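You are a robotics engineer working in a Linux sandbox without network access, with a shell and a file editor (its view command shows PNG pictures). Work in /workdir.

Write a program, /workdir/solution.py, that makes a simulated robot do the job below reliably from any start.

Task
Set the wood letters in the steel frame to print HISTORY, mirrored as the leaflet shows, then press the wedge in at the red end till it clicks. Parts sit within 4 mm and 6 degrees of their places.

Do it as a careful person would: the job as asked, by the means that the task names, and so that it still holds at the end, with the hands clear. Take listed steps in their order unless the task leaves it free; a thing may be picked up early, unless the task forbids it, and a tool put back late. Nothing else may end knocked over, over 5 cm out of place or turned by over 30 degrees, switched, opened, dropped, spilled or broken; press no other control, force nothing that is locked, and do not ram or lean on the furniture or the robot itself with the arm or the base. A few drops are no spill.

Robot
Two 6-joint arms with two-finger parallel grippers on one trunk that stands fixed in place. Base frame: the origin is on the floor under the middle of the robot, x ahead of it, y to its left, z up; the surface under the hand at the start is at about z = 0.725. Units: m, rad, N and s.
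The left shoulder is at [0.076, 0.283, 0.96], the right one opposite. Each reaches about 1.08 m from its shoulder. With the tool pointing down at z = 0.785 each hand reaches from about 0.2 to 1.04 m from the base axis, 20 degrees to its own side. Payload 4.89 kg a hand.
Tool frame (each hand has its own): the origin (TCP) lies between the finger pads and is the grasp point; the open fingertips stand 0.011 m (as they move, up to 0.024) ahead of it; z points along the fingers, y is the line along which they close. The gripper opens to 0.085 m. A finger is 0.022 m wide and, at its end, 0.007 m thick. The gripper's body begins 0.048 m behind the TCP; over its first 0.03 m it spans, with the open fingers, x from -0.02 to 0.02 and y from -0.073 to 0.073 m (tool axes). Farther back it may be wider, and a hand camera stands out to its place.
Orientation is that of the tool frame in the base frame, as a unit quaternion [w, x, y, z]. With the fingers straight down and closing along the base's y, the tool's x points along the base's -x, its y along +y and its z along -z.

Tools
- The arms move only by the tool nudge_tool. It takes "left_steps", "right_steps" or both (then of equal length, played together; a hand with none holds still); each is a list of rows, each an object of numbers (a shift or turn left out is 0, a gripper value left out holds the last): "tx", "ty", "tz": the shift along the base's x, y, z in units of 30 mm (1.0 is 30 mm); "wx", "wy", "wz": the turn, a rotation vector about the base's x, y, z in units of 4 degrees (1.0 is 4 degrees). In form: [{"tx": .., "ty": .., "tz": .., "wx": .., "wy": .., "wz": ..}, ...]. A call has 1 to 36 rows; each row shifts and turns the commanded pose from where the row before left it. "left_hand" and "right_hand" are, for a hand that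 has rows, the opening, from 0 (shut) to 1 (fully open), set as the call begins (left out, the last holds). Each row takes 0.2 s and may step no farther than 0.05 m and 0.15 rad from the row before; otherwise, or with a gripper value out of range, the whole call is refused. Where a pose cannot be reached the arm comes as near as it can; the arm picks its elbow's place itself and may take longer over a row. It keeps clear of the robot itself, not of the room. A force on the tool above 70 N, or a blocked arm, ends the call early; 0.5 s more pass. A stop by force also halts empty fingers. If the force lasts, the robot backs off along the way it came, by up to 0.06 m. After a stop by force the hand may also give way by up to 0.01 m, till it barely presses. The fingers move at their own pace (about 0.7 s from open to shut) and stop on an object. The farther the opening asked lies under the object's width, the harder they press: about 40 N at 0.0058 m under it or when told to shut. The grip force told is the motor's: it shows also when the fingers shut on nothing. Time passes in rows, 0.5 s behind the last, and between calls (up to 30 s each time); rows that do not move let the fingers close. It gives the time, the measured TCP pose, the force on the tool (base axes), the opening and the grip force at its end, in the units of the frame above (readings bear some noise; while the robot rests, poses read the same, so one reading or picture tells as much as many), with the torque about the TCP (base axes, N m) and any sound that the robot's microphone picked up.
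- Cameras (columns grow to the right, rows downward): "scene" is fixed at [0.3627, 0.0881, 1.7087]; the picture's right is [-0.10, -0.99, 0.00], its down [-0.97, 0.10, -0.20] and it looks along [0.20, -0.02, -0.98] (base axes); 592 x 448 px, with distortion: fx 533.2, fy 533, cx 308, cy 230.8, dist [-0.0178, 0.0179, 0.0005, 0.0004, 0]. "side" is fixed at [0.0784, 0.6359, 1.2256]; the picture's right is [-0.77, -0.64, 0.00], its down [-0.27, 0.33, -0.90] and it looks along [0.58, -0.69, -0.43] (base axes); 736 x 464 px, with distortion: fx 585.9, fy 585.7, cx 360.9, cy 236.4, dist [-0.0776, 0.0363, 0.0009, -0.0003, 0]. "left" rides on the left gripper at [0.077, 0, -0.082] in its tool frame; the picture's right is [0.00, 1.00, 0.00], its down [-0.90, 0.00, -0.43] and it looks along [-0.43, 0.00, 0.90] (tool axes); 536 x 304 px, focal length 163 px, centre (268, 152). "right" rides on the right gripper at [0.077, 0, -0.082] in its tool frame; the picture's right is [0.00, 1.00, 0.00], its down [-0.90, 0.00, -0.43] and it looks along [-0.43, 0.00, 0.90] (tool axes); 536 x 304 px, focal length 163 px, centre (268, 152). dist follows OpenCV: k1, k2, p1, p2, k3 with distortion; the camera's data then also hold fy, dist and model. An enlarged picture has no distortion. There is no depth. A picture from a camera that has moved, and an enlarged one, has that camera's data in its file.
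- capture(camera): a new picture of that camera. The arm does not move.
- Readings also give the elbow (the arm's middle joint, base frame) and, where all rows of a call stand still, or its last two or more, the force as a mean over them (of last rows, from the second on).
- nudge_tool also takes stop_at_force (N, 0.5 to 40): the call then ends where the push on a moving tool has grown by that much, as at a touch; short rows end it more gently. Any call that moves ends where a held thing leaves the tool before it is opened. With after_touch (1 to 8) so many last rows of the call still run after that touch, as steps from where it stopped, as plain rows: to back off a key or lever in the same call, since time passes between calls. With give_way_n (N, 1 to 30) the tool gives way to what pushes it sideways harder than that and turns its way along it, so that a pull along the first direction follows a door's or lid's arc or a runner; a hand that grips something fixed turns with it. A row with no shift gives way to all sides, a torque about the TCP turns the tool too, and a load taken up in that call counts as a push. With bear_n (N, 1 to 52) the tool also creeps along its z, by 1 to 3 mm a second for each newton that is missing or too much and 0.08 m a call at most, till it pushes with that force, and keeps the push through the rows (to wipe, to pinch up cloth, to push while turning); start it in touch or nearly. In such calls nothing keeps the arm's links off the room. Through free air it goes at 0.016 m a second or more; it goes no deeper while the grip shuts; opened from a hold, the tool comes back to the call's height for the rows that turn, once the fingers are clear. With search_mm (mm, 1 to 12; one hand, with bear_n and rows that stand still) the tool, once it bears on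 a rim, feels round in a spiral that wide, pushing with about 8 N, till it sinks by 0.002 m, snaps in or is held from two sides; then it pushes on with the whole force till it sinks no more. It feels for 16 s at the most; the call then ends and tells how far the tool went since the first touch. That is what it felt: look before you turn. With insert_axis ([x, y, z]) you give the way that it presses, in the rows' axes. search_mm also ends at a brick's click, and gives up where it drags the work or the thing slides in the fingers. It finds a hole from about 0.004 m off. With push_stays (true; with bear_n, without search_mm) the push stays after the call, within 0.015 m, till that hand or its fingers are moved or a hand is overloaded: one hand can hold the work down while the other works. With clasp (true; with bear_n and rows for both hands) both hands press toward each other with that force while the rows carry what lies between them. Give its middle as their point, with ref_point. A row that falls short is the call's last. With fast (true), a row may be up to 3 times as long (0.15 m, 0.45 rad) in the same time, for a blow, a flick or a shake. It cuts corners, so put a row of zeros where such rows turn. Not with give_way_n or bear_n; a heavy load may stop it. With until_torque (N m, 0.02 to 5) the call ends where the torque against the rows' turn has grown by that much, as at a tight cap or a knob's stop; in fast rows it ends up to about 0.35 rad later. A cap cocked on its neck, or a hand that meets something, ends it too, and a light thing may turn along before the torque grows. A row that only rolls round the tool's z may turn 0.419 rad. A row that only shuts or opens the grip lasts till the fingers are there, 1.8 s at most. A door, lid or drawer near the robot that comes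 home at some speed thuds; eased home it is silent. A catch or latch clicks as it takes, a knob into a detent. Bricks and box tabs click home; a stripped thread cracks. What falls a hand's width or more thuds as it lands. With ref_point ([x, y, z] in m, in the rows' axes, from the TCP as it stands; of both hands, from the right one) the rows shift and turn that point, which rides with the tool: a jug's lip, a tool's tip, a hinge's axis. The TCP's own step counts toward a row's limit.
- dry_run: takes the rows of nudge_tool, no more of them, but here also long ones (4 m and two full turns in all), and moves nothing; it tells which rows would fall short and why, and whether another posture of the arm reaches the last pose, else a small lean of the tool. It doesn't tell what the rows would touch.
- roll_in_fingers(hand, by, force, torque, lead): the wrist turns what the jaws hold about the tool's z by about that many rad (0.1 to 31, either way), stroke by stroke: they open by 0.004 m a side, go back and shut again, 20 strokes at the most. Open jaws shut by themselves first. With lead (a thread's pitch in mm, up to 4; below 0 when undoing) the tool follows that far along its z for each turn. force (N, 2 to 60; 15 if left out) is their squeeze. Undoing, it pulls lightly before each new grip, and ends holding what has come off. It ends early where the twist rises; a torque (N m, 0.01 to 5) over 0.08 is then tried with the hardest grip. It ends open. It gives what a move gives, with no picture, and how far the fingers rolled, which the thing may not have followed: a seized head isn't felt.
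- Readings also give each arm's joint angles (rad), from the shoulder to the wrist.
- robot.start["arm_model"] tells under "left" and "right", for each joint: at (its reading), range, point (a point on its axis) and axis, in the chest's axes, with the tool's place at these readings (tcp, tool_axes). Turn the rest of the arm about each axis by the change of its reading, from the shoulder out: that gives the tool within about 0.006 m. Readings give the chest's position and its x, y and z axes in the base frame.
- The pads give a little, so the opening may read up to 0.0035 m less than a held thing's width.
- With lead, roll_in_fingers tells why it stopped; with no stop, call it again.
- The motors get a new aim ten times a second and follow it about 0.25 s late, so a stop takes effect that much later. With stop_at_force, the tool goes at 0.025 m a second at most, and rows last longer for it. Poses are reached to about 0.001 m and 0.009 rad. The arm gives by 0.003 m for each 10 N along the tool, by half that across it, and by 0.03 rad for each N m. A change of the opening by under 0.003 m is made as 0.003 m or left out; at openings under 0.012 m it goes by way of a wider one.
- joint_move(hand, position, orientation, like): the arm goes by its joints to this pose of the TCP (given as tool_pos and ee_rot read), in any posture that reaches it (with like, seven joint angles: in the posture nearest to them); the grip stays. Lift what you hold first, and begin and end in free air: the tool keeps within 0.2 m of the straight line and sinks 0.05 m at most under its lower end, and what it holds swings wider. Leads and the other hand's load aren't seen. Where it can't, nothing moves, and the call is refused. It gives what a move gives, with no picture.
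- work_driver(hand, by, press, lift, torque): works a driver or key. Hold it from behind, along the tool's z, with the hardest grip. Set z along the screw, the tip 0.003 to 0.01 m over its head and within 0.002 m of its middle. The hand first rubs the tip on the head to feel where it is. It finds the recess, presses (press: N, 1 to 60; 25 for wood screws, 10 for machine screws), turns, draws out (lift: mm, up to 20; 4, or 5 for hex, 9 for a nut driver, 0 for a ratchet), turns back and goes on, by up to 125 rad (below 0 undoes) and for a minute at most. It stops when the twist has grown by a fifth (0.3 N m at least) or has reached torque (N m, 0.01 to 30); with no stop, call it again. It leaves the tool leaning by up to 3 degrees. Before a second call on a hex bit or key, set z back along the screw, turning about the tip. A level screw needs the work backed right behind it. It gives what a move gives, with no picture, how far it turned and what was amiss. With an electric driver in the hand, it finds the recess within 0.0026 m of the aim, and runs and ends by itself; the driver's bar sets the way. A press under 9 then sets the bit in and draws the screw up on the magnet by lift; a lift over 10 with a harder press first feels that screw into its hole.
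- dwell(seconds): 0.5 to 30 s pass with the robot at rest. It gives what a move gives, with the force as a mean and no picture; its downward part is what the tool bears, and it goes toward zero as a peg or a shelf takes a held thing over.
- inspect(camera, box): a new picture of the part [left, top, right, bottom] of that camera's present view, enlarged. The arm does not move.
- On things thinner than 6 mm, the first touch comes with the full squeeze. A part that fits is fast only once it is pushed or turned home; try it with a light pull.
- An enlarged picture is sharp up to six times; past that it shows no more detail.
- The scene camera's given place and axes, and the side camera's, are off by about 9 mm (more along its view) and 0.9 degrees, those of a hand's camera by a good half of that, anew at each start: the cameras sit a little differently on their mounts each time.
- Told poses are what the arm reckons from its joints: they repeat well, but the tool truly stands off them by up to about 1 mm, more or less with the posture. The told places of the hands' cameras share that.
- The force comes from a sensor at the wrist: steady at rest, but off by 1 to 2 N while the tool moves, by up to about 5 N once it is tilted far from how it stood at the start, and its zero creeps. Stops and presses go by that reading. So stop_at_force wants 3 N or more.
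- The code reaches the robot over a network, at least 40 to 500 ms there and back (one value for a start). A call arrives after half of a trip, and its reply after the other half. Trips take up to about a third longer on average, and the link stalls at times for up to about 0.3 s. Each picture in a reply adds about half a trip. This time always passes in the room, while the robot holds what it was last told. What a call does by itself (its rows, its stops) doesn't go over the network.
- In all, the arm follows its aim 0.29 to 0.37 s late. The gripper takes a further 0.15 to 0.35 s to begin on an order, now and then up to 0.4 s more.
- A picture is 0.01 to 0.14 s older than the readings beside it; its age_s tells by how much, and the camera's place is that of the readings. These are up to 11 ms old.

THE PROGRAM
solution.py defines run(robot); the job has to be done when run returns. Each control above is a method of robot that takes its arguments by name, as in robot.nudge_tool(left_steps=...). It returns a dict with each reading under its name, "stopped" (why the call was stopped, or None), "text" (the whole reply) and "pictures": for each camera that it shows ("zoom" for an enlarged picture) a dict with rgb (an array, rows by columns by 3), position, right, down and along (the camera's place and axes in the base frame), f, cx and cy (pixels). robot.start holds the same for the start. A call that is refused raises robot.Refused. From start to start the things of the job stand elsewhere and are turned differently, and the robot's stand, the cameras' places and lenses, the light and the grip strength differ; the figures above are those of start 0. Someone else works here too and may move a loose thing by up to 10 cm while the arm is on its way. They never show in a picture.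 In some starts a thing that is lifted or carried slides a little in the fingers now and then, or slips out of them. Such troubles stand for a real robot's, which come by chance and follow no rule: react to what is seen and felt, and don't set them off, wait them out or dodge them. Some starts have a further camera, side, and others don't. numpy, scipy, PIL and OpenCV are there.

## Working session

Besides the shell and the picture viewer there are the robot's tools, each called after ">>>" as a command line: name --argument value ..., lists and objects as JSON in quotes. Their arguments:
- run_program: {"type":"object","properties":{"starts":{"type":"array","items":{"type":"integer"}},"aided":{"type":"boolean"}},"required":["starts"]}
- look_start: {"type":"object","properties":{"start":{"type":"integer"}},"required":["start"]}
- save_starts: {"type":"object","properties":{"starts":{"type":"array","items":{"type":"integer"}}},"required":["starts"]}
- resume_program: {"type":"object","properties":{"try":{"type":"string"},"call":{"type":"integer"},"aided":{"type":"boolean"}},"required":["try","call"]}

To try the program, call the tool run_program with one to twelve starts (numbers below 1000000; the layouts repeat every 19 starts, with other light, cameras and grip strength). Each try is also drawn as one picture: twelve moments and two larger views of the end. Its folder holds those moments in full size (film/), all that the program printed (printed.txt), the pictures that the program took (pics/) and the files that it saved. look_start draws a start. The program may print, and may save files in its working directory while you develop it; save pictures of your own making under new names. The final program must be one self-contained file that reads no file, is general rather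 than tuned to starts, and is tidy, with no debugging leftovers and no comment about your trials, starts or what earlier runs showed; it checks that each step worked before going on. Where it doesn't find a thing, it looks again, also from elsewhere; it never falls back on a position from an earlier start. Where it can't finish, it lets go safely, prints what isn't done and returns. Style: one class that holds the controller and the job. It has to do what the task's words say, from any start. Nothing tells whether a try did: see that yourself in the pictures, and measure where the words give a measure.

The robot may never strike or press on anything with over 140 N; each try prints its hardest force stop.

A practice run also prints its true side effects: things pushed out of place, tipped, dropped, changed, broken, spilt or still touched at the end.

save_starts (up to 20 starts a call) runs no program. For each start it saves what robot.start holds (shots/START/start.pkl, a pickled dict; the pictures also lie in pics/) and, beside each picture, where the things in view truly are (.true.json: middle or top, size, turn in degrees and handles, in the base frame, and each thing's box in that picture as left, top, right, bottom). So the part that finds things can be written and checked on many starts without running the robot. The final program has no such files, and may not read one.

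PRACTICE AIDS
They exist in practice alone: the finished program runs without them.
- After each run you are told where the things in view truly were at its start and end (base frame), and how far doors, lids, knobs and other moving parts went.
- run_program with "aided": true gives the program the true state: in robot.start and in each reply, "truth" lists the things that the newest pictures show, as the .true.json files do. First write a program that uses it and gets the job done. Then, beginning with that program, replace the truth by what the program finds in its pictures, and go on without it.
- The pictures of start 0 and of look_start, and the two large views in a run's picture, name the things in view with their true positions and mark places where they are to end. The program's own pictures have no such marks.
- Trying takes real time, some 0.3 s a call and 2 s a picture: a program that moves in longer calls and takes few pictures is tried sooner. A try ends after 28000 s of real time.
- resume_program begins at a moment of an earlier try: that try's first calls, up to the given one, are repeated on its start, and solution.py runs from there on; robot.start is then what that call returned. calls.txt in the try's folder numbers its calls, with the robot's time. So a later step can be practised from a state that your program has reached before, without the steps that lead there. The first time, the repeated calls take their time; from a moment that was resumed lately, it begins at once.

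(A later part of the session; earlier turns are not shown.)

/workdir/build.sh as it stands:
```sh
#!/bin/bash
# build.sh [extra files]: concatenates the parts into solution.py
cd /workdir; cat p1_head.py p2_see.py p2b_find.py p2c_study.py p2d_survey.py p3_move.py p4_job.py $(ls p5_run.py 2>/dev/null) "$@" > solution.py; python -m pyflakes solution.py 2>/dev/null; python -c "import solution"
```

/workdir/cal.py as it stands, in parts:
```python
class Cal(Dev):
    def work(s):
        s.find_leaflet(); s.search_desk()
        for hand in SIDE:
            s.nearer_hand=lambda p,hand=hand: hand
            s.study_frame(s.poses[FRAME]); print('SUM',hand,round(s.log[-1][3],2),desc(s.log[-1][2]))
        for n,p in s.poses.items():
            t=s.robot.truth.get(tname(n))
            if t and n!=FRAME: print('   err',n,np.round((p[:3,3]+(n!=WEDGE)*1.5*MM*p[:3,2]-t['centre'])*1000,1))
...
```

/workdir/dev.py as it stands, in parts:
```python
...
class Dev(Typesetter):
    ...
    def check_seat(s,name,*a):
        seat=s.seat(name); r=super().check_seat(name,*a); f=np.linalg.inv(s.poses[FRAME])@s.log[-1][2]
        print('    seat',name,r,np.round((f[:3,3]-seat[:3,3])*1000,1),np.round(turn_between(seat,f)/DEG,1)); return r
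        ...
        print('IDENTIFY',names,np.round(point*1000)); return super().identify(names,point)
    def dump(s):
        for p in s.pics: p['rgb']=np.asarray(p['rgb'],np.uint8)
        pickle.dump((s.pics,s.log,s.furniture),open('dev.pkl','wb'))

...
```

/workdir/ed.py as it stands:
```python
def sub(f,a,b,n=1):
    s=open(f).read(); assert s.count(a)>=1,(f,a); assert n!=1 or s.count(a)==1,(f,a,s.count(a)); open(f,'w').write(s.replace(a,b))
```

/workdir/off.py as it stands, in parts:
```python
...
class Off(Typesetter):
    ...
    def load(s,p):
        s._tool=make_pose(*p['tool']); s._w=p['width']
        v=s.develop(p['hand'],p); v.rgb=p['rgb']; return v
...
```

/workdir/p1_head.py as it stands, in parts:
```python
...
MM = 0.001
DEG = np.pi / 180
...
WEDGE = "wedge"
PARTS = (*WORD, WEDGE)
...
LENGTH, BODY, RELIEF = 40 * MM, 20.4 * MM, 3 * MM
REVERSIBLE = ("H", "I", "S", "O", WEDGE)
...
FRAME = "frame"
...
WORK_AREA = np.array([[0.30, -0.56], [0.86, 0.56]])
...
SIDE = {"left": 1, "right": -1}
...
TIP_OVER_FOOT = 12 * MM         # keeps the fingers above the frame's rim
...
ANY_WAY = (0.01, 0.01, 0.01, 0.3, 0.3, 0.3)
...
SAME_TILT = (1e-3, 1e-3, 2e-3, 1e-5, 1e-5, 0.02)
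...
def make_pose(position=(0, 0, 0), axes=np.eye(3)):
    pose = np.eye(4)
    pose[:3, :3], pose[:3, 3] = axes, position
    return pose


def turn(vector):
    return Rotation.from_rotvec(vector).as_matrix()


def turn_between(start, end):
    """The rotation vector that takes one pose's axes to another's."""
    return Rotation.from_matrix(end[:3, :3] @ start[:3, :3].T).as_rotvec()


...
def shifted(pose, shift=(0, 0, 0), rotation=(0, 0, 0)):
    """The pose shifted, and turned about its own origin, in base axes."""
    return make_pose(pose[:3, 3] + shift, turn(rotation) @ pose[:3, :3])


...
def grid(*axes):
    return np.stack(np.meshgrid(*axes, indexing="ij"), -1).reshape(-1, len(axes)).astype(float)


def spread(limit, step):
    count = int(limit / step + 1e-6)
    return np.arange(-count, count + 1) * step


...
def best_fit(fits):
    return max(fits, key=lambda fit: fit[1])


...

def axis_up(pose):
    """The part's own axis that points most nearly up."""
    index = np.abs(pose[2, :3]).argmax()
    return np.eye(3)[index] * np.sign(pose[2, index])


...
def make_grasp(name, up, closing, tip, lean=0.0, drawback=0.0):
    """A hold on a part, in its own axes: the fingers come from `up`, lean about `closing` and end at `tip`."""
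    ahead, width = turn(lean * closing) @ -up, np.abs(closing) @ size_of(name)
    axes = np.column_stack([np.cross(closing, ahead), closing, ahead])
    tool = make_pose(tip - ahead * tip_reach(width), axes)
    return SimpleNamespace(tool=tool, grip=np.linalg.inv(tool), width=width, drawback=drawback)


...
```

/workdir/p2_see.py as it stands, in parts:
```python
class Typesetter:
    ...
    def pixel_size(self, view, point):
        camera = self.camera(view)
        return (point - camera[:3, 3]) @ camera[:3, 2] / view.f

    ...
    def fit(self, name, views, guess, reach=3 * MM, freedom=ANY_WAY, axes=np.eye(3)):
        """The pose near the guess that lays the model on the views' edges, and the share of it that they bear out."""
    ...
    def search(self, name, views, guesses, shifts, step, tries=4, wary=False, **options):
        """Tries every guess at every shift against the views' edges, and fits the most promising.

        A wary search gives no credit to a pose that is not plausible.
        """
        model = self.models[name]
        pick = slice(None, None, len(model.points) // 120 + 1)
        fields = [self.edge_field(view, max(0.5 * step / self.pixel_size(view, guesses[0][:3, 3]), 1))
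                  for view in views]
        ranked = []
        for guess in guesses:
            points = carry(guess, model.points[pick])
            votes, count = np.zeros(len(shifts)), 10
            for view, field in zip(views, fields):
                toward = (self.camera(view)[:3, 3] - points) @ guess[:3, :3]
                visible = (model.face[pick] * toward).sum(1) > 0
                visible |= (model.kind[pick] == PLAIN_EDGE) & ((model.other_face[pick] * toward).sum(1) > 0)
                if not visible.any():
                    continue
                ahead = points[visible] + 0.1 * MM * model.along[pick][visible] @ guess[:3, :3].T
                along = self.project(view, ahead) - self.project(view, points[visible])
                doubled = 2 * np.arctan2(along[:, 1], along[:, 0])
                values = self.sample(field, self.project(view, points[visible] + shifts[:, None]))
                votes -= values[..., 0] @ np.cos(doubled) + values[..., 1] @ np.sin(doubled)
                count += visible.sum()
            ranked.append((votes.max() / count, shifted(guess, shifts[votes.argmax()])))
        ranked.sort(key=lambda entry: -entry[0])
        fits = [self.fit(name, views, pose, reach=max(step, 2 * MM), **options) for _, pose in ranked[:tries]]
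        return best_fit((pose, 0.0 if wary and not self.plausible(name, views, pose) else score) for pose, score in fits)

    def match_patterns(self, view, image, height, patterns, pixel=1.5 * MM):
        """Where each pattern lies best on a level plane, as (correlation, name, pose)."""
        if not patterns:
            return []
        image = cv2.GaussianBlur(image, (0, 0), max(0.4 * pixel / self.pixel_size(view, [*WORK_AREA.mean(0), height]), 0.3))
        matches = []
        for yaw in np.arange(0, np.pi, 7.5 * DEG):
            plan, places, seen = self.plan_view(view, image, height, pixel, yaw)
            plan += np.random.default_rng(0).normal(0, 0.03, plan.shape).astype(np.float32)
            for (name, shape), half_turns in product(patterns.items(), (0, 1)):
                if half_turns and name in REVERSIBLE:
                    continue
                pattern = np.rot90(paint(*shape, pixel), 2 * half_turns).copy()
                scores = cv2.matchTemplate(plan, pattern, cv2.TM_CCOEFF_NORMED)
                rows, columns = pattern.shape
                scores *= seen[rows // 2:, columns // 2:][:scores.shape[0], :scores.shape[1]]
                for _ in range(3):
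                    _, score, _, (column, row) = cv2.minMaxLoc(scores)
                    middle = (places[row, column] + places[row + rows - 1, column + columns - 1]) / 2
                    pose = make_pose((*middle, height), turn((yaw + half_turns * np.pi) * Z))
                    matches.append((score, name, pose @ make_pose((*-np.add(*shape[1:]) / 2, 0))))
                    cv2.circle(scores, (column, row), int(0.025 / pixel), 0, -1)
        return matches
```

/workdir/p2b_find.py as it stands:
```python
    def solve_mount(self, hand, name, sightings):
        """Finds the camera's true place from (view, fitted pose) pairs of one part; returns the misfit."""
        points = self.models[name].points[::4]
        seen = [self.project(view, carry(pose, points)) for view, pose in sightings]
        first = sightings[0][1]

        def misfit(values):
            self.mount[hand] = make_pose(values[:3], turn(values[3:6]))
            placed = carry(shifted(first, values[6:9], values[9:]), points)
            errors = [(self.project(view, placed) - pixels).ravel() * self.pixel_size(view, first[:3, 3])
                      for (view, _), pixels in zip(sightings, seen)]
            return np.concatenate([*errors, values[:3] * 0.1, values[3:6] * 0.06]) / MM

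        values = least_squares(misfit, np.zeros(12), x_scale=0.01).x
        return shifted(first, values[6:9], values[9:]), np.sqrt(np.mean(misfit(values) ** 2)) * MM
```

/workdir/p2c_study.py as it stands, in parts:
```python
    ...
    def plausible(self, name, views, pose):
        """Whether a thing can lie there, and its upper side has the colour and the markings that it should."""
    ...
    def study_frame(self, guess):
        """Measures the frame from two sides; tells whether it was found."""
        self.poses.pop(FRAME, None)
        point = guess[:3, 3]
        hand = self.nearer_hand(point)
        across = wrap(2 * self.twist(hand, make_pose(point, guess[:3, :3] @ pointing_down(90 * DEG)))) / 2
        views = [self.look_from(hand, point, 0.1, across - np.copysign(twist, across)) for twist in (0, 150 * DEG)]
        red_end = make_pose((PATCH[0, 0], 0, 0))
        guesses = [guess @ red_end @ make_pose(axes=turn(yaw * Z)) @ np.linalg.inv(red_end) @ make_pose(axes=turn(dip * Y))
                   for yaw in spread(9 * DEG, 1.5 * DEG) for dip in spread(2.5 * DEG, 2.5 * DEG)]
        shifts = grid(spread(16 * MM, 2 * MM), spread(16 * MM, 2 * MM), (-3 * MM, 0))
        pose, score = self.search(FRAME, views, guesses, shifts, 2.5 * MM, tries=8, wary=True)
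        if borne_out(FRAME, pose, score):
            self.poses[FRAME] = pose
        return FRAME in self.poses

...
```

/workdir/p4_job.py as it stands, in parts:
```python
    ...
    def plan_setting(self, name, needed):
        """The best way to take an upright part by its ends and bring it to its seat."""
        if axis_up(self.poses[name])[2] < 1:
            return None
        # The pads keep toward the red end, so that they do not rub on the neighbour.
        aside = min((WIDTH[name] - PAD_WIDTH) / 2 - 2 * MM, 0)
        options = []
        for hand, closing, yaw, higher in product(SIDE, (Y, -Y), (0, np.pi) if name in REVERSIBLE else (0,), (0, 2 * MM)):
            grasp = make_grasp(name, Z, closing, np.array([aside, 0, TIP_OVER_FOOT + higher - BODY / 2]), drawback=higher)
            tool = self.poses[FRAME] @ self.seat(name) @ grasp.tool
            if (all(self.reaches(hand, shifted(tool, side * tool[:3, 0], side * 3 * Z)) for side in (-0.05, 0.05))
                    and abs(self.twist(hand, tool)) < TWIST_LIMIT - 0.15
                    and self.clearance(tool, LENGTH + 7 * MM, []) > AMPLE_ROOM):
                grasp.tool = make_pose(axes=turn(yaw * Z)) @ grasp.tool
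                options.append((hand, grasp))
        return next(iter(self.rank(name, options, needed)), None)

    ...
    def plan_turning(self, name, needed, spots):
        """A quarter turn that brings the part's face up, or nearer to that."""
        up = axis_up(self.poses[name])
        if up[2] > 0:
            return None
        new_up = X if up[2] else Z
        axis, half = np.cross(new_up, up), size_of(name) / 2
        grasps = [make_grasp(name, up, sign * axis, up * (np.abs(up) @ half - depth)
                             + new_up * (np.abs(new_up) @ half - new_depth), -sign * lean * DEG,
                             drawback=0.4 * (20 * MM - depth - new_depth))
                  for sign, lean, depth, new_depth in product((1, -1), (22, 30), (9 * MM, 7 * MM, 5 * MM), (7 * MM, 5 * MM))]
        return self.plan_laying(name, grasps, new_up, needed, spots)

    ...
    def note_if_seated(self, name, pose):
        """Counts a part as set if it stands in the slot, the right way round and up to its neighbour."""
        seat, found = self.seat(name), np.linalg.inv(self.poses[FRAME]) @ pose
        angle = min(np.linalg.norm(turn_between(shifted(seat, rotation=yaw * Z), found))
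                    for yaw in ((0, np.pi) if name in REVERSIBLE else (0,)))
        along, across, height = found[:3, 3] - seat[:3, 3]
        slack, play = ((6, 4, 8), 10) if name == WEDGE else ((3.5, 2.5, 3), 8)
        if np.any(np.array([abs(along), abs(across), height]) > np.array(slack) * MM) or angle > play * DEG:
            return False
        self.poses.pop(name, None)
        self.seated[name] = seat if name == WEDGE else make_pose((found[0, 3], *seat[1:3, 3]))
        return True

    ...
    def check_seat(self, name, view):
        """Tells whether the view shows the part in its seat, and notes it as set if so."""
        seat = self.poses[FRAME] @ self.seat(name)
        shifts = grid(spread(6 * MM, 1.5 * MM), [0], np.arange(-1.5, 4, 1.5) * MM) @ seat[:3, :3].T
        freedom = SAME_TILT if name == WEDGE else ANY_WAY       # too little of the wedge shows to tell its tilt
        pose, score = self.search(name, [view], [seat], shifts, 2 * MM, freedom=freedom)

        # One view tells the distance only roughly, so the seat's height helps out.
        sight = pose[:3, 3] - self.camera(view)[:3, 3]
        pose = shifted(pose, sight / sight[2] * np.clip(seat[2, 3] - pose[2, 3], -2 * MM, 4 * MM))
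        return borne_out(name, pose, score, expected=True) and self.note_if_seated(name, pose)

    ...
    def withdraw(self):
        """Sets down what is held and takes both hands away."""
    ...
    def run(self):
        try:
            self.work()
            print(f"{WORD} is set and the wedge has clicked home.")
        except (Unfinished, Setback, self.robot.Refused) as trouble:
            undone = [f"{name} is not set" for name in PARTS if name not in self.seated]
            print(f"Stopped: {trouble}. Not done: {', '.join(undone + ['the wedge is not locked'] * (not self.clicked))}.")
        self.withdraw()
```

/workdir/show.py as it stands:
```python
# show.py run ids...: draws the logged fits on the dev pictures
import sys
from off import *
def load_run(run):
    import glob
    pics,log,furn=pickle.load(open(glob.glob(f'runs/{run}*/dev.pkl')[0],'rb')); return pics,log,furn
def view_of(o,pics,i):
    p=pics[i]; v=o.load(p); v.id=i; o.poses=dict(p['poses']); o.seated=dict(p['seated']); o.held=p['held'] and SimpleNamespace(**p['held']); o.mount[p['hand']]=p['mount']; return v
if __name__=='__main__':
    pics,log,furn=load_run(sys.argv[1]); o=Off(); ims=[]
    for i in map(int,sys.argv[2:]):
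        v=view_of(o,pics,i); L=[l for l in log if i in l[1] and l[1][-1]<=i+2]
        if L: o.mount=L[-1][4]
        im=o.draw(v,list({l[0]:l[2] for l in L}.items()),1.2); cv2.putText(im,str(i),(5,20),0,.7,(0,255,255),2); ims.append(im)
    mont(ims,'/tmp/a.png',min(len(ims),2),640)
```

```bash
cd /workdir && cat > m3.py <<'EOF'
import sys,glob,copy
from show import *
from multiprocessing import Pool
def work(run):
    pics,log,furn=pickle.load(open(run+'/dev.pkl','rb')); o=Off(); out=[]
    txt=open(run+'/log.txt').read().split('\n')
    for k,l in enumerate(txt):
        m=re.match(r'\s+seat (\w+) (True|False)',l)
        if not m: continue
        name=m[1]; i=int(re.search(r'v\[(\d+)\]',txt[k-1])[1])
        v=view_of(o,pics,i)
        fr=[x for x in log if x[0]==FRAME and x[1]==[i] and x[3]>0.33]
        if fr: o.poses[FRAME]=fr[0][2]
        seat=o.poses[FRAME]@o.seat(name)
        shifts = grid(spread(6 * MM, 1.5 * MM), [0], np.arange(-1.5, 4, 1.5) * MM) @ seat[:3, :3].T
        freedom = SAME_TILT if name == WEDGE else ANY_WAY
        A=o.search(name,[v],[seat],shifts,2*MM,freedom=freedom)
        B=best_fit([A]+[o.fit(name,[v],shifted(seat,h*Z),2*MM,freedom=freedom) for h in (0,2*MM)])
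        def d(r):
            f=np.linalg.inv(seat)@r[0]; return f"{r[1]:.2f} {np.round(f[:3,3]*1000,1)} {np.linalg.norm(turn_between(seat,r[0]))/DEG:.1f}"
        if B[1]-A[1]>0.02 or m[2]=='False' or A[1]<0.5: out.append(f"{run[5:]:12} {name:5} v{i:<3} {m[2]} | {d(A)} | {d(B)}")
    return out,len(txt)
if __name__=='__main__':
    runs=sorted(sum([glob.glob(f'runs/{k}_start*') for k in sys.argv[1:]],[]))
    with Pool(2) as P:
        for rows,_ in P.map(work,runs):
            for r in rows: print(r)
EOF
python m3.py 017 018 027 028 2>&1 | tail -60
```

```text
017_start59  T     v57  True | 0.68 [ 0.4 -0.2  0.8] 1.7 | 0.71 [ 0.4 -0.2  0.8] 1.5
017_start59  wedge v65  True | 0.47 [ 0.1 -0.3 -0.3] 0.2 | 0.47 [ 0.1 -0.3 -0.3] 0.2
018_start42  S     v67  False | 0.74 [ 4.  0. -2.] 4.6 | 0.74 [ 4.  0. -2.] 4.6
018_start46  wedge v64  True | 0.61 [ 1.2 -0.7  2.3] 0.1 | 0.63 [ 0.1 -0.4  4.1] 0.0
018_start51  S     v83  False | 0.73 [ 4.  -0.9  0.1] 2.7 | 0.73 [ 3.9 -0.9  0.1] 2.7
018_start51  wedge v114 True | 0.61 [0.8 0.3 2.4] 0.1 | 0.67 [0.  0.2 3.7] 0.0
018_start51  wedge v118 True | 0.55 [0.4 0.1 0.2] 0.2 | 0.57 [0.5 0.3 0.7] 0.2
018_start93  I     v65  False | 0.75 [ 0.2  2.6 -4.3] 2.2 | 0.75 [ 0.2  2.5 -4.2] 2.2
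018_start93  wedge v72  False | 0.31 [ 1.4  0.2 -1. ] 0.2 | 0.38 [0.  0.4 1.4] 0.3
018_start93  I     v76  False | 0.75 [-0.2  2.9 -4.5] 2.3 | 0.75 [-0.2  2.9 -4.5] 2.3
018_start93  I     v78  False | 0.73 [-0.2  2.5 -4.3] 2.2 | 0.73 [-0.2  2.5 -4.1] 2.1
018_start93  I     v80  False | 0.74 [-0.2  2.6 -4.3] 2.4 | 0.74 [-0.2  2.6 -4.3] 2.4
018_start93  I     v82  False | 0.72 [-0.1  2.5 -4.2] 2.2 | 0.72 [-0.1  2.5 -4.2] 2.2
018_start93  I     v88  False | 0.74 [ 0.   2.7 -4.6] 2.1 | 0.74 [ 0.   2.7 -4.6] 2.1
018_start93  I     v90  False | 0.73 [ 0.   2.6 -4.4] 2.2 | 0.73 [ 0.   2.6 -4.4] 2.2
027_start29  S     v36  False | 0.72 [-1.6 -4.3 -2.8] 3.1 | 0.72 [-1.6 -4.3 -2.8] 3.1
027_start29  wedge v58  False | 0.45 [-6.  -0.1  0.5] 0.1 | 0.68 [-0.  -0.1  0.2] 0.6
028_start39  I     v33  False | 0.70 [-4.8 -0.3 -1.5] 2.0 | 0.70 [-4.8 -0.3 -1.5] 2.0
```

```bash
cd /workdir && python - <<'EOF'
from ed import sub
f='p4_job.py'
sub(f,'''        pose, score = self.search(name, [view], [seat], shifts, 2 * MM, freedom=freedom)
''','''        pose, score = best_fit([self.fit(name, [view], seat, 2 * MM, freedom),
                                self.search(name, [view], [seat], shifts, 2 * MM, freedom=freedom)])
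''')
sub('dev.py','''        seat=s.seat(name); r=super().check_seat(name,*a); f=np.linalg.inv(s.poses[FRAME])@s.log[-1][2]''','''        seat=s.seat(name); r=super().check_seat(name,*a); f=np.linalg.inv(s.poses[FRAME])@max(s.log[-2:],key=lambda l:l[3])[2]''')
EOF
./build.sh dev.py; awk '/^PICK S/,/^PICK T/' runs/027_start29/log.txt | cut -c1-190 | head -60; python show.py 027_start29 35 36
```

```text
PICK S right merit 2.1 opening 50 width 40 
  #93 t=216 r x5 {'right_hand': 0.588} -> [602.3, -250.4, 814.6] F[0.0, 0.1, -0.4] w49.6 
    fit S v[34] 0.85 [ 600.  -248.9  740.7] yaw 85.9 up [0.012 0.023 1.   ]
    fit S v[9, 10, 34] 0.80 [ 600.  -249.5  741.5] yaw 85.6 up [0.007 0.013 1.   ]
  #95 t=220 r x11 {'stop_at_force': 8} -> [600.5, -250.2, 764.8] F[-0.3, 0.0, -0.1] w49.6 
  #96 t=222 r x1 {'right_hand': 0.0} -> [600.4, -250.2, 764.8] F[-0.5, -0.1, -0.6] w40.0 
  #97 t=224 r x4 {} -> [600.1, -249.6, 814.7] F[-0.1, -0.5, -1.1] w40.0 
  #98 t=226 r x6 {} -> [552.4, -47.6, 814.6] F[-0.3, 0.1, -0.8] w40.0 
    search(0.1s) S v[35] 0.73 [552.8 -46.  790.5] yaw -89.7 up [ 0.01  -0.003  1.   ]
    grip change [-2.5 -0.4  0.3] [ 0.   0.8 -0. ]
    fit frame v[35] 0.55 [552.6  -7.6 732.1] yaw -89.7 up [-0.002 -0.002  1.   ]
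    search(0.1s) I v[35] 0.73 [552.8 -73.1 744.4] yaw -89.2 up [-0.043 -0.01   0.999]
    seat I True [-0.6 -0.2 -1.7] [-0.5  2.4  0.5]
  #100 t=227 r x1 {} -> [553.2, -52.7, 802.0] F[-0.7, -0.1, -0.7] w40.0 
  #101 t=230 r x8 {'stop_at_force': 7} -> [552.7, -52.6, 776.4] F[-0.9, 0.6, -1.4] w40.0 stopped in row 8 (right hand): the force on the tool changed by as much as was asked; the 
  #102 t=242 r x4 {'bear_n': 8, 'search_mm': 3} -> [549.2, -44.2, 768.8] F[-3.4, -4.0, 7.7] w40.0 
     TEXT the right tool went since the first touch: [-0.0038, 0.0081, -0.0001]
  #103 t=246 r x12 {'stop_at_force': 8} -> [548.8, -54.1, 769.1] F[-1.2, 3.9, 2.0] w40.0 
  #104 t=248 r x1 {'right_hand': 0.553} -> [548.8, -54.1, 769.1] F[0.0, 0.2, -0.9] w46.8 
  #105 t=249 r x4 {} -> [549.9, -55.3, 813.8] F[-0.4, 0.4, -1.6] w46.8 
    search(0.0s) S v[36] 0.72 [548.5 -51.1 743.4] yaw -88.4 up [-0.042 -0.031  0.999]
    seat S False [-1.6 -4.3 -2.8] [-1.7  2.3  1.3]
Trying again: S is not seen in its place.
  #107 t=253 r x11 {'right_hand': 1.0} -> [553.7, -7.8, 814.1] F[0.1, 0.0, -1.0] w85.2 
  #109 t=258 r x19 {'right_hand': 1.0} -> [553.5, -8.0, 814.1] F[-0.1, 0.0, -0.7] w85.2 
    search(0.7s) frame v[37, 38] 0.67 [549.6  -8.  732.5] yaw -91.1 up [-0.001 -0.002  1.   ]
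  #111 t=264 r x19 {'right_hand': 1.0} -> [547.6, -88.0, 825.6] F[0.2, 0.5, -1.1] w85.2 
    fit frame v[39] 0.59 [549.3  -8.  732.5] yaw -91.1 up [-0.001 -0.002  1.   ]
    search(0.0s) H v[39] 0.80 [548.5 -99.9 744. ] yaw -90.7 up [-0.006  0.002  1.   ]
    seat H True [ 0.7  0.9 -2.7] [0.2 0.3 0.4]
    search(0.0s) I v[39] 0.78 [549.9 -74.3 743. ] yaw -90.3 up [-0.004  0.019  1.   ]
    seat I True [-0.4  1.8 -3.7] [1.2 0.2 0.8]
  #113 t=266 r x4 {'right_hand': 1.0} -> [549.1, -53.0, 824.5] F[-1.0, 0.3, -0.6] w85.2 
    search(0.5s) S v[40] 0.82 [549.2 -53.  744.5] yaw -89.5 up [-0.005 -0.008  1.   ]
PICK T left merit 1.8 opening 46 width 40 
```

View /tmp/a.png

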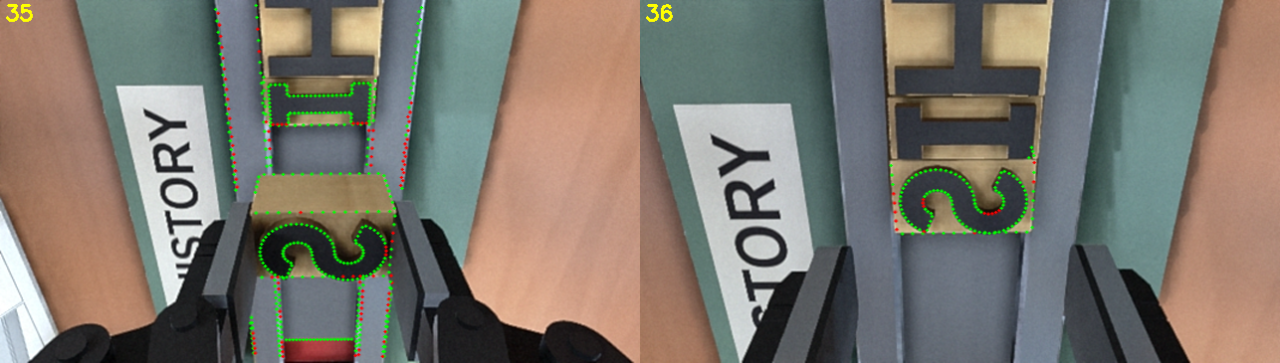

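```bash
cd /workdir && ./build.sh && awk 'length>120{print FILENAME":"FNR": "length}' p*.py; python - <<'EOF'
import ast,re
src=open('/workdir/solution.py').read(); t=ast.parse(src)
names=set()
for n in ast.walk(t):
    if isinstance(n,(ast.FunctionDef,ast.ClassDef)): names.add(n.name)
for n in t.body:
    if isinstance(n,ast.Assign):
        for x in ast.walk(n):
            if isinstance(x,ast.Name) and isinstance(x.ctx,ast.Store): names.add(x.id)
for n in ast.walk(t):
    if isinstance(n,ast.Attribute) and isinstance(n.ctx,ast.Store): names.add(n.attr)
for k in sorted(names):
    c=len(re.findall(r'\b'+k+r'\b',src))
    if c<2: print('unused',k)
EOF
wc -l solution.py; grep -n '#' solution.py | grep -v -- '-----' | cut -c1-170; python -m pycodestyle --max-line-length=120 solution.py 2>&1 | head
```

```text
p2_see.py:218: 121
p2_see.py:224: 124
p2c_study.py:105: 123
p4_job.py:38: 122
p4_job.py:39: 122
p4_job.py:78: 125
p4_job.py:404: 123
unused __init__
1388 solution.py
21:# A part's origin is the middle of its body; x runs along the line of type, y to the head of the
22:# letter and z out of its face.
30:# The frame's origin is under the middle of its slot; the red end lies toward -x.
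41:# Where a hand stands to look over the desk: x, y to its own side, and tilt.
52:TIP_OVER_FOOT = 12 * MM         # keeps the fingers above the frame's rim
54:SIDE_GIVE = 0.17 * MM           # per newton across the tool
57:# Pictures are held as (log brightness, log red/green, log blue/green). These mixtures of the three
58:# rise across the outline of a letter's inked face, into red paint, and from the desk to bare wood.
62:# How far a fit may stray from its guess (m, rad).
351:            self.mount[hand] = np.eye(4)    # the camera's true place, seen from its told one
356:        self.wood_hue = {}      # bare wood as each hand's camera shows it
359:        self.furniture = []     # boxes round the leaflet, the tray and the paper racks
360:        self.bumps = []         # boxes where the fingers met something that was not seen
361:        self.poses = {}         # where the frame and the loose parts are
362:        self.sightings = {}     # the views that each loose part's pose rests on
363:        self.seated = {}        # where the set parts are, in the frame's own axes
364:        self.held = None        # the part in a hand: name, hand, width and pose in the tool frame
365:        self.unchecked = None   # a part that has to be looked for, and where
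933:        # The commanded pose is not told: it is reckoned from the rows and drawn toward the measured one.
1014:        # The pads keep toward the red end, so that they do not rub on the neighbour.
1106:            # The ink's ends merge with the dark pads, so edges next to the pads are left out.
1141:        # A push bends the arm outward, which jams a part on the far rail but helps it off the near one.
1158:            # The camera has to see the held part, the rails and the neighbour all at once.
1219:        freedom = SAME_TILT if name == WEDGE else ANY_WAY       # too little of the wedge shows to tell its tilt
1223:        # One view tells the distance only roughly, so the seat's height helps out.
1265:                # The arm bends under the push, which would shove the wedge sideways.
python3.13: No module named pycodestyle
```

```bash
cd /workdir && python - <<'EOF'
from ed import sub
sub('p2_see.py','''        return best_fit((pose, 0.0 if wary and not self.plausible(name, views, pose) else score) for pose, score in fits)
''','''        return best_fit((pose, score if not wary or self.plausible(name, views, pose) else 0.0) for pose, score in fits)
''')
sub('p2_see.py','''        image = cv2.GaussianBlur(image, (0, 0), max(0.4 * pixel / self.pixel_size(view, [*WORK_AREA.mean(0), height]), 0.3))
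''','''        blur = max(0.4 * pixel / self.pixel_size(view, [*WORK_AREA.mean(0), height]), 0.3)
        image = cv2.GaussianBlur(image, (0, 0), blur)
''')
sub('p2c_study.py','''        guesses = [guess @ red_end @ make_pose(axes=turn(yaw * Z)) @ np.linalg.inv(red_end) @ make_pose(axes=turn(dip * Y))
                   for yaw in spread(9 * DEG, 1.5 * DEG) for dip in spread(2.5 * DEG, 2.5 * DEG)]
''','''        swung = [guess @ red_end @ make_pose(axes=turn(yaw * Z)) @ np.linalg.inv(red_end)
                 for yaw in spread(9 * DEG, 1.5 * DEG)]
        guesses = [pose @ make_pose(axes=turn(dip * Y)) for pose in swung for dip in spread(2.5 * DEG, 2.5 * DEG)]
''')
f='p4_job.py'
sub(f,'''        options = []
        for hand, closing, yaw, higher in product(SIDE, (Y, -Y), (0, np.pi) if name in REVERSIBLE else (0,), (0, 2 * MM)):
            grasp = make_grasp(name, Z, closing, np.array([aside, 0, TIP_OVER_FOOT + higher - BODY / 2]), drawback=higher)
''','''        options = []
        for hand, closing, yaw, higher in product(SIDE, (Y, -Y), ways_round(name), (0, 2 * MM)):
            tip = np.array([aside, 0, TIP_OVER_FOOT + higher - BODY / 2])
            grasp = make_grasp(name, Z, closing, tip, drawback=higher)
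''')
sub(f,'''        angle = min(np.linalg.norm(turn_between(shifted(seat, rotation=yaw * Z), found))
                    for yaw in ((0, np.pi) if name in REVERSIBLE else (0,)))
''','''        angle = min(np.linalg.norm(turn_between(shifted(seat, rotation=yaw * Z), found)) for yaw in ways_round(name))
''')
sub(f,'''                  for sign, lean, depth, new_depth in product((1, -1), (22, 30), (9 * MM, 7 * MM, 5 * MM), (7 * MM, 5 * MM))]
''','''                  for sign in (1, -1) for lean in (22, 30)
                  for depth in (9 * MM, 7 * MM, 5 * MM) for new_depth in (7 * MM, 5 * MM)]
''')
sub(f,'''        except (Unfinished, Setback, self.robot.Refused) as trouble:
            undone = [f"{name} is not set" for name in PARTS if name not in self.seated]
            print(f"Stopped: {trouble}. Not done: {', '.join(undone + ['the wedge is not locked'] * (not self.clicked))}.")
        self.withdraw()
''','''        except Exception as trouble:    # whatever it is, the hands still have to let go safely
            undone = [f"{name} is not set" for name in PARTS if name not in self.seated]
            if not self.clicked:
                undone.append("the wedge is not locked")
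            print(f"Stopped: {trouble}. Not done: {', '.join(undone) or 'the last look at the line'}.")
        self.withdraw()
''')
sub('p1_head.py','''def axis_up(pose):
''','''def ways_round(name):
    """The turns about its face at which a part looks as it should."""
    return (0, np.pi) if name in REVERSIBLE else (0,)


def axis_up(pose):
''')
sub('dev.py','''    def dump(s):
''','''    def work(s):
        try: return super().work()
        except Unfinished: raise
        except Exception: traceback.print_exc(file=sys.stdout); raise
    def dump(s):
''')
EOF
./build.sh && awk 'length>120{print FILENAME":"FNR": "length}' p*.py; sed -n '325,340p' solution.py; tail -30 solution.py; grep -n -B3 -A3 -- '# -----' solution.py | grep -v '^--' | head -80
```

```text
    tip, inner, solids = tip_reach(opening), opening / 2, []
    for half_width, thickness, first, last in ((11, 7, 0, 38), (9, 14, 8, 45), (14, 22, 40, 70)):
        for sign in (-1, 1):
            solids.append(box((-half_width * MM, sign * inner, tip - last * MM),
                              (half_width * MM, sign * (inner + thickness * MM), tip - first * MM)))
    span = 0.062 + 0.011 * opening / FULL_OPENING
    return solids + [box((-0.02, -span, -0.078), (0.02, span, -0.048)),
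                     box((-0.04, -0.045, -0.1), (0.04, 0.045, -0.078)),
                     box((-0.052, -0.052, -0.28), (0.052, 0.052, -0.1)),
                     box((0.058, -0.022, -0.122), (0.104, 0.022, -0.074))]


@lru_cache(maxsize=None)
def hand_points(opening):
    return box_points(hand_solids(opening))

            except Setback as setback:
                print(f"Trying again: {setback}.")
        raise Unfinished("too many attempts have failed")

    def withdraw(self):
        """Sets down what is held and takes both hands away."""
        for _ in range(3):
            try:
                if self.held:
                    self.lay_down()
                for hand in SIDE:
                    self.park(hand)
                return
            except (Setback, self.robot.Refused) as trouble:
                print(f"Trying again: {trouble}.")

    def run(self):
        try:
            self.work()
            print(f"{WORD} is set and the wedge has clicked home.")
        except Exception as trouble:    # whatever it is, the hands still have to let go safely
            undone = [f"{name} is not set" for name in PARTS if name not in self.seated]
            if not self.clicked:
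                undone.append("the wedge is not locked")
            print(f"Stopped: {trouble}. Not done: {', '.join(undone) or 'the last look at the line'}.")
        self.withdraw()


def run(robot):
    Typesetter(robot).run()
371-        self.doubt_frame = False
372-        self.clicked = False
373-
374:    # ---------------------------------------------------------------- what is where
375-
376-    def pose_of(self, name):
377-        if self.held and self.held.name == name:
385-        return [(self.pose_of(name) @ pose, half) for name, model in self.models.items()
386-                if name not in without and self.pose_of(name) is not None for pose, half in model.solids]
387-
388:    # ---------------------------------------------------------------- pictures
389-
390-    @staticmethod
391-    def told_camera(picture):
444-        seen = np.all((pixels > 0) & (pixels < view.size - 1) & (places > WORK_AREA[0]) & (places < WORK_AREA[1]), 2)
445-        return self.sample(image, pixels), places, seen
446-
447:    # ---------------------------------------------------------------- fitting the models
448-
449-    def find_edges(self, name, view, pose, reach):
450-        """For each visible point of the model, the edges that cross its normal within the reach."""
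599-        values = least_squares(misfit, np.zeros(12), x_scale=0.01).x
600-        return shifted(first, values[6:9], values[9:]), np.sqrt(np.mean(misfit(values) ** 2)) * MM
601-
602:    # ---------------------------------------------------------------- close looks
603-
604-    def nearer_hand(self, point):
605-        """The hand to look with: the one that holds something has to stay in use."""
731-        else:
732-            self.mount[hand] = np.eye(4)
733-
734:    # ---------------------------------------------------------------- searching the desk
735-
736-    def find_leaflet(self):
737-        """Finds the sloping plane on which two pictures, taken side by side, look alike."""
872-                 if all(self.reaches(hand, make_pose(spot + 0.03 * Z, pointing_down(0))) for hand in SIDE)]
873-        return sorted(spots, key=lambda spot: np.linalg.norm(spot - start))
874-
875:    # ---------------------------------------------------------------- moving the arms
876-
877-    def tool(self, hand):
878-        w, x, y, z = self.reading[f"{hand}_ee_rot"]
984-        return min([points[:, 2].min() - floor] + [box_distance(points, solid).min() for solid in obstacles]
985-                   + [box_distance(points, solid).min() - 5 * MM for solid in self.furniture])
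986-
987:    # ---------------------------------------------------------------- choosing grasps
988-
989-    def effort(self, hand, tool):
990-        return self.stretch(hand, tool[:3, 3], tool[:3, 2]) + 0.03 * abs(self.twist(hand, tool))
1075-                  for aside, lean in ((0, 0), (8 * MM, 0), (-8 * MM, 0), (0, 20 * DEG), (0, -20 * DEG))]
1076-        return self.plan_laying(name, grasps, up, needed, spots)
1077-
1078:    # ---------------------------------------------------------------- handling the parts
1079-
1080-    def hovering(self, tool):
1081-        """The pose from which the tool comes straight in along its fingers."""
1299-            self.unseat(WEDGE)
1300-            raise Setback("the wedge did not click")
1301-
1302:    # ---------------------------------------------------------------- the job
1303-
1304-    def catch_up(self):
1305-        """Finds again whatever a setback has left in doubt."""
```

```bash
cd /workdir && ./build.sh dev.py
```

```text
(no output)
```

>>> run_program --starts '[112,94,131,113]'

```text
start 112: the program ran to its end; ended at 431 s after 218 calls; force stops 0; side effects: none; picture: runs/029_start112/film.png
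truly, at the start (base frame, m): steel type frame middle [0.552, 0.0, 0.738], turned -90.0 degrees; wood letter h middle [0.465, 0.18, 0.741], turned 155.0 degrees; wood letter i middle [0.459, -0.153, 0.734], turned -169.0 degrees; wood letter s middle [0.6, -0.25, 0.743], turned -95.0 degrees; wood letter t middle [0.661, 0.17, 0.74], turned 143.0 degrees; wood letter o middle [0.6, 0.246, 0.743], turned 0.0 degrees; wood letter r middle [0.518, 0.247, 0.743], turned 90.0 degrees; wood letter y middle [0.602, -0.182, 0.743], turned 180.0 degrees; red locking wedge middle [0.533, -0.213, 0.741], turned 93.0 degrees; wood type leaflet middle [0.811, -0.072, 0.858], turned -92.0 degrees; wood type board middle [0.56, 0.0, 0.728], turned -90.0 degrees; black folder middle [0.867, -0.434, 0.96], turned -90.0 degrees; stack of papers middle [0.865, -0.436, 0.973], turned -90.0 degrees; stack of papers middle [0.865, -0.436, 0.947], turned -91.0 degrees; black folder middle [0.865, -0.435, 0.933], turned -91.0 degrees; blue folder middle [0.865, -0.439, 0.986], turned -89.0 degrees
truly, at the end (base frame, m): steel type frame middle [0.552, 0.0, 0.738], turned -90.0 degrees; wood letter h middle [0.552, -0.1, 0.747], turned 90.0 degrees; wood letter i middle [0.552, -0.075, 0.747], turned -90.0 degrees; wood letter s middle [0.552, -0.054, 0.747], turned 90.0 degrees; wood letter t middle [0.552, -0.029, 0.747], turned -90.0 degrees; wood letter o middle [0.552, 0.001, 0.747], turned -90.0 degrees; wood letter r middle [0.552, 0.033, 0.747], turned -90.0 degrees; wood letter y middle [0.552, 0.063, 0.747], turned -90.0 degrees; red locking wedge middle [0.552, 0.089, 0.745], turned -90.0 degrees; in tray middle [0.57, -0.462, 0.747], turned -90.0 degrees; mouse mat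 middle [0.4, 0.735, 0.726], turned -58.0 degrees; pocket diary middle [0.727, 0.376, 0.733], turned -75.0 degrees
truly, parts that move: disc player play key slides from 0 (shut) to 2 (open) mm: -0 at the start, -0 to -0 on the way, -0 at the end; disc player lid turns from 0 (shut) to 75 (open) degrees: -0 at the start, -0 to -0 on the way, -0 at the end
HISTORY is set and the wedge has clicked home.
SUM cpu 49

start 94: the program ran to its end; ended at 577 s after 284 calls; force stops 1, the hardest at 70 N; side effects: none; picture: runs/029_start94/film.png
truly, at the start (base frame, m): steel type frame middle [0.507, 0.049, 0.738], turned 2.0 degrees; wood letter h middle [0.564, 0.174, 0.743], turned -4.0 degrees; wood letter i middle [0.518, -0.18, 0.743], turned -90.0 degrees; wood letter s middle [0.6, -0.25, 0.743], turned -95.0 degrees; wood letter t middle [0.677, 0.145, 0.737], turned 68.0 degrees; wood letter o middle [0.6, 0.246, 0.743], turned 0.0 degrees; wood letter r middle [0.518, 0.247, 0.743], turned 90.0 degrees; wood letter y middle [0.602, -0.182, 0.743], turned 180.0 degrees; red locking wedge middle [0.477, -0.305, 0.735], turned -105.0 degrees; in tray middle [0.57, -0.462, 0.747], turned -90.0 degrees; pocket diary middle [0.72, 0.374, 0.733], turned -81.0 degrees; wood type board middle [0.56, 0.0, 0.728], turned -90.0 degrees; disc player play key middle [0.881, 0.235, 0.765], slid to -0.0 (shut 0.0, open 0.002); stack of papers middle [0.866, -0.436, 0.973], turned -90.0 degrees; blue folder middle [0.865, -0.439, 0.986], turned -89.0 degrees; black folder middle [0.867, -0.434, 0.96], turned -90.0 degrees
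truly, at the end (base frame, m): steel type frame middle [0.507, 0.049, 0.738], turned 2.0 degrees; wood letter h middle [0.606, 0.052, 0.747], turned 2.0 degrees; wood letter i middle [0.581, 0.051, 0.747], turned -178.0 degrees; wood letter s middle [0.56, 0.051, 0.747], turned -178.0 degrees; wood letter t middle [0.535, 0.05, 0.747], turned 2.0 degrees; wood letter o middle [0.505, 0.048, 0.747], turned 2.0 degrees; wood letter r middle [0.473, 0.047, 0.747], turned 2.0 degrees; wood letter y middle [0.443, 0.046, 0.747], turned 1.0 degrees; red locking wedge middle [0.418, 0.045, 0.745], turned -178.0 degrees; in tray middle [0.57, -0.462, 0.747], turned -90.0 degrees; computer mouse middle [0.415, 0.745, 0.746], turned -40.0 degrees; mouse mat middle [0.4, 0.735, 0.726], turned -58.0 degrees; pocket diary middle [0.72, 0.374, 0.733], turned -81.0 degrees
truly, parts that move: disc player play key slides from 0 (shut) to 2 (open) mm: -0 at the start, -0 to -0 on the way, -0 at the end; disc player lid turns from 0 (shut) to 75 (open) degrees: -0 at the start, -0 to -0 on the way, -0 at the end
Trying again: S slipped out of the fingers.
Trying again: O slipped out of the fingers.
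HISTORY is set and the wedge has clicked home.
SUM cpu 102

start 131: the program ran to its end; ended at 509 s after 220 calls; force stops 0; side effects: none; picture: runs/029_start131/film.png
truly, at the start (base frame, m): steel type frame middle [0.552, 0.0, 0.738], turned -90.0 degrees; wood letter h middle [0.465, 0.18, 0.741], turned 155.0 degrees; wood letter i middle [0.459, -0.153, 0.734], turned -169.0 degrees; wood letter s middle [0.6, -0.25, 0.743], turned -95.0 degrees; wood letter t middle [0.661, 0.17, 0.74], turned 143.0 degrees; wood letter o middle [0.6, 0.246, 0.743], turned 0.0 degrees; wood letter r middle [0.518, 0.247, 0.743], turned 90.0 degrees; wood letter y middle [0.602, -0.182, 0.743], turned 180.0 degrees; red locking wedge middle [0.533, -0.213, 0.741], turned 93.0 degrees; pocket diary middle [0.727, 0.376, 0.733], turned -75.0 degrees; blue folder middle [0.865, -0.439, 0.986], turned -89.0 degrees; stack of papers middle [0.865, -0.436, 0.973], turned -90.0 degrees; black folder middle [0.867, -0.434, 0.96], turned -90.0 degrees; stack of papers middle [0.865, -0.436, 0.947], turned -91.0 degrees; black folder middle [0.865, -0.435, 0.933], turned -91.0 degrees; wood type leaflet middle [0.811, -0.072, 0.858], turned -92.0 degrees
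truly, at the end (base frame, m): steel type frame middle [0.552, 0.0, 0.738], turned -90.0 degrees; wood letter h middle [0.553, -0.099, 0.747], turned 90.0 degrees; wood letter i middle [0.552, -0.074, 0.747], turned -90.0 degrees; wood letter s middle [0.552, -0.053, 0.747], turned 90.0 degrees; wood letter t middle [0.553, -0.028, 0.747], turned -90.0 degrees; wood letter o middle [0.553, 0.002, 0.747], turned -90.0 degrees; wood letter r middle [0.553, 0.034, 0.747], turned -90.0 degrees; wood letter y middle [0.552, 0.063, 0.747], turned -90.0 degrees; red locking wedge middle [0.552, 0.089, 0.745], turned -91.0 degrees; in tray middle [0.57, -0.462, 0.747], turned -90.0 degrees; computer mouse middle [0.415, 0.745, 0.746], turned -40.0 degrees; mouse mat middle [0.4, 0.735, 0.726], turned -58.0 degrees; pocket diary middle [0.727, 0.376, 0.733], turned -75.0 degrees
truly, parts that move: disc player play key slides from 0 (shut) to 2 (open) mm: -0 at the start, -0 to -0 on the way, -0 at the end; disc player lid turns from 0 (shut) to 75 (open) degrees: -0 at the start, -0 to -0 on the way, -0 at the end; radio tuning dial turns from 0 (shut) to 280 (open) degrees: 35 at the start, 35 to 35 on the way, 35 at the end
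HISTORY is set and the wedge has clicked home.
SUM cpu 48

start 113: the program ran to its end; ended at 816 s after 375 calls; force stops 0; side effects: none; picture: runs/029_start113/film.png
truly, at the start (base frame, m): steel type frame middle [0.507, 0.049, 0.738], turned 2.0 degrees; wood letter h middle [0.564, 0.174, 0.743], turned -4.0 degrees; wood letter i middle [0.518, -0.18, 0.743], turned -90.0 degrees; wood letter s middle [0.6, -0.25, 0.743], turned -95.0 degrees; wood letter t middle [0.677, 0.145, 0.737], turned 68.0 degrees; wood letter o middle [0.6, 0.246, 0.743], turned 0.0 degrees; wood letter r middle [0.518, 0.247, 0.743], turned 90.0 degrees; wood letter y middle [0.602, -0.182, 0.743], turned 180.0 degrees; red locking wedge middle [0.477, -0.305, 0.735], turned -105.0 degrees; stack of papers middle [0.865, -0.436, 0.973], turned -90.0 degrees; blue folder middle [0.865, -0.439, 0.986], turned -89.0 degrees; black folder middle [0.867, -0.434, 0.96], turned -90.0 degrees; stack of papers middle [0.865, -0.436, 0.947], turned -91.0 degrees; black folder middle [0.865, -0.435, 0.933], turned -91.0 degrees; wood type leaflet middle [0.845, -0.079, 0.858], turned -92.0 degrees; stack of papers middle [0.863, -0.437, 0.885], turned -90.0 degrees
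truly, at the end (base frame, m): steel type frame middle [0.507, 0.048, 0.738], turned 2.0 degrees; wood letter h middle [0.607, 0.052, 0.747], turned 2.0 degrees; wood letter i middle [0.582, 0.051, 0.747], turned -178.0 degrees; wood letter s middle [0.561, 0.05, 0.747], turned -178.0 degrees; wood letter t middle [0.536, 0.049, 0.747], turned 2.0 degrees; wood letter o middle [0.506, 0.049, 0.747], turned 2.0 degrees; wood letter r middle [0.474, 0.048, 0.747], turned 2.0 degrees; wood letter y middle [0.445, 0.046, 0.747], turned 2.0 degrees; red locking wedge middle [0.418, 0.045, 0.745], turned -177.0 degrees; in tray middle [0.57, -0.462, 0.747], turned -90.0 degrees; computer mouse middle [0.415, 0.745, 0.746], turned -40.0 degrees; mouse mat middle [0.4, 0.735, 0.726], turned -58.0 degrees; pocket diary middle [0.72, 0.374, 0.733], turned -81.0 degrees
truly, parts that move: disc player play key slides from 0 (shut) to 2 (open) mm: -0 at the start, -0 to -0 on the way, -0 at the end; disc player lid turns from 0 (shut) to 75 (open) degrees: -0 at the start, -0 to -0 on the way, -0 at the end; radio tuning dial turns from 0 (shut) to 280 (open) degrees: 35 at the start, 35 to 35 on the way, 35 at the end
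Trying again: S slipped out of the fingers.
Trying again: the frame or the letters in it are not where they were.
Trying again: the frame is not where it was.
Trying again: wedge slipped out of the fingers.
HISTORY is set and the wedge has clicked home.
SUM cpu 164
```

```bash
cd /workdir; grep -n -E "force on the tool (rose|exceed|above)|70|blocked" runs/029_start94/log.txt | grep stopped | cut -c1-220 | head; grep -n "stopped" runs/029_start94/log.txt | cut -c1-220; tail -5 runs/029_start94/printed.txt
```

```text
427:  #276 t=568 l x13 {} -> [418.2, 44.6, 779.8] F[0.4, 1.8, 9.3] w0.0 stopped in row 3 (left hand): the force on the tool passed its limit at 70 N (the readings
126:  #101 t=221 r x4 {} -> [600.5, -251.0, 815.2] F[0.2, 0.0, 0.2] w28.7 stopped in row 4 (right hand): the held thing left the tool; the commanded pose is now the
182:  #136 t=280 l x5 {} -> [562.5, 51.6, 815.4] F[0.2, 0.1, 0.6] w0.0 stopped in row 5 (left hand): the held thing left the tool; the commanded pose is now the 
307:  #209 t=430 r x15 {'stop_at_force': 4} -> [408.3, -240.4, 758.3] F[-0.1, -0.2, 0.3] w39.9 stopped in row 13 (right hand): the force on the tool changed by as much as was asked; the
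355:  #235 t=487 l x15 {'stop_at_force': 4} -> [423.8, -150.0, 749.4] F[-0.2, 0.7, -4.2] w39.9 stopped in row 12 (left hand): the force on the tool changed by as much as was asked; the 
419:  #269 t=554 l x14 {'stop_at_force': 4} -> [419.3, 44.5, 781.1] F[0.5, 0.2, 1.8] w0.0 stopped in row 14 (left hand): the force on the tool changed by as much as was asked; the 
427:  #276 t=568 l x13 {} -> [418.2, 44.6, 779.8] F[0.4, 1.8, 9.3] w0.0 stopped in row 3 (left hand): the force on the tool passed its limit at 70 N (the readings
Trying again: S slipped out of the fingers.
Trying again: O slipped out of the fingers.
HISTORY is set and the wedge has clicked home.
SUM cpu 102
```

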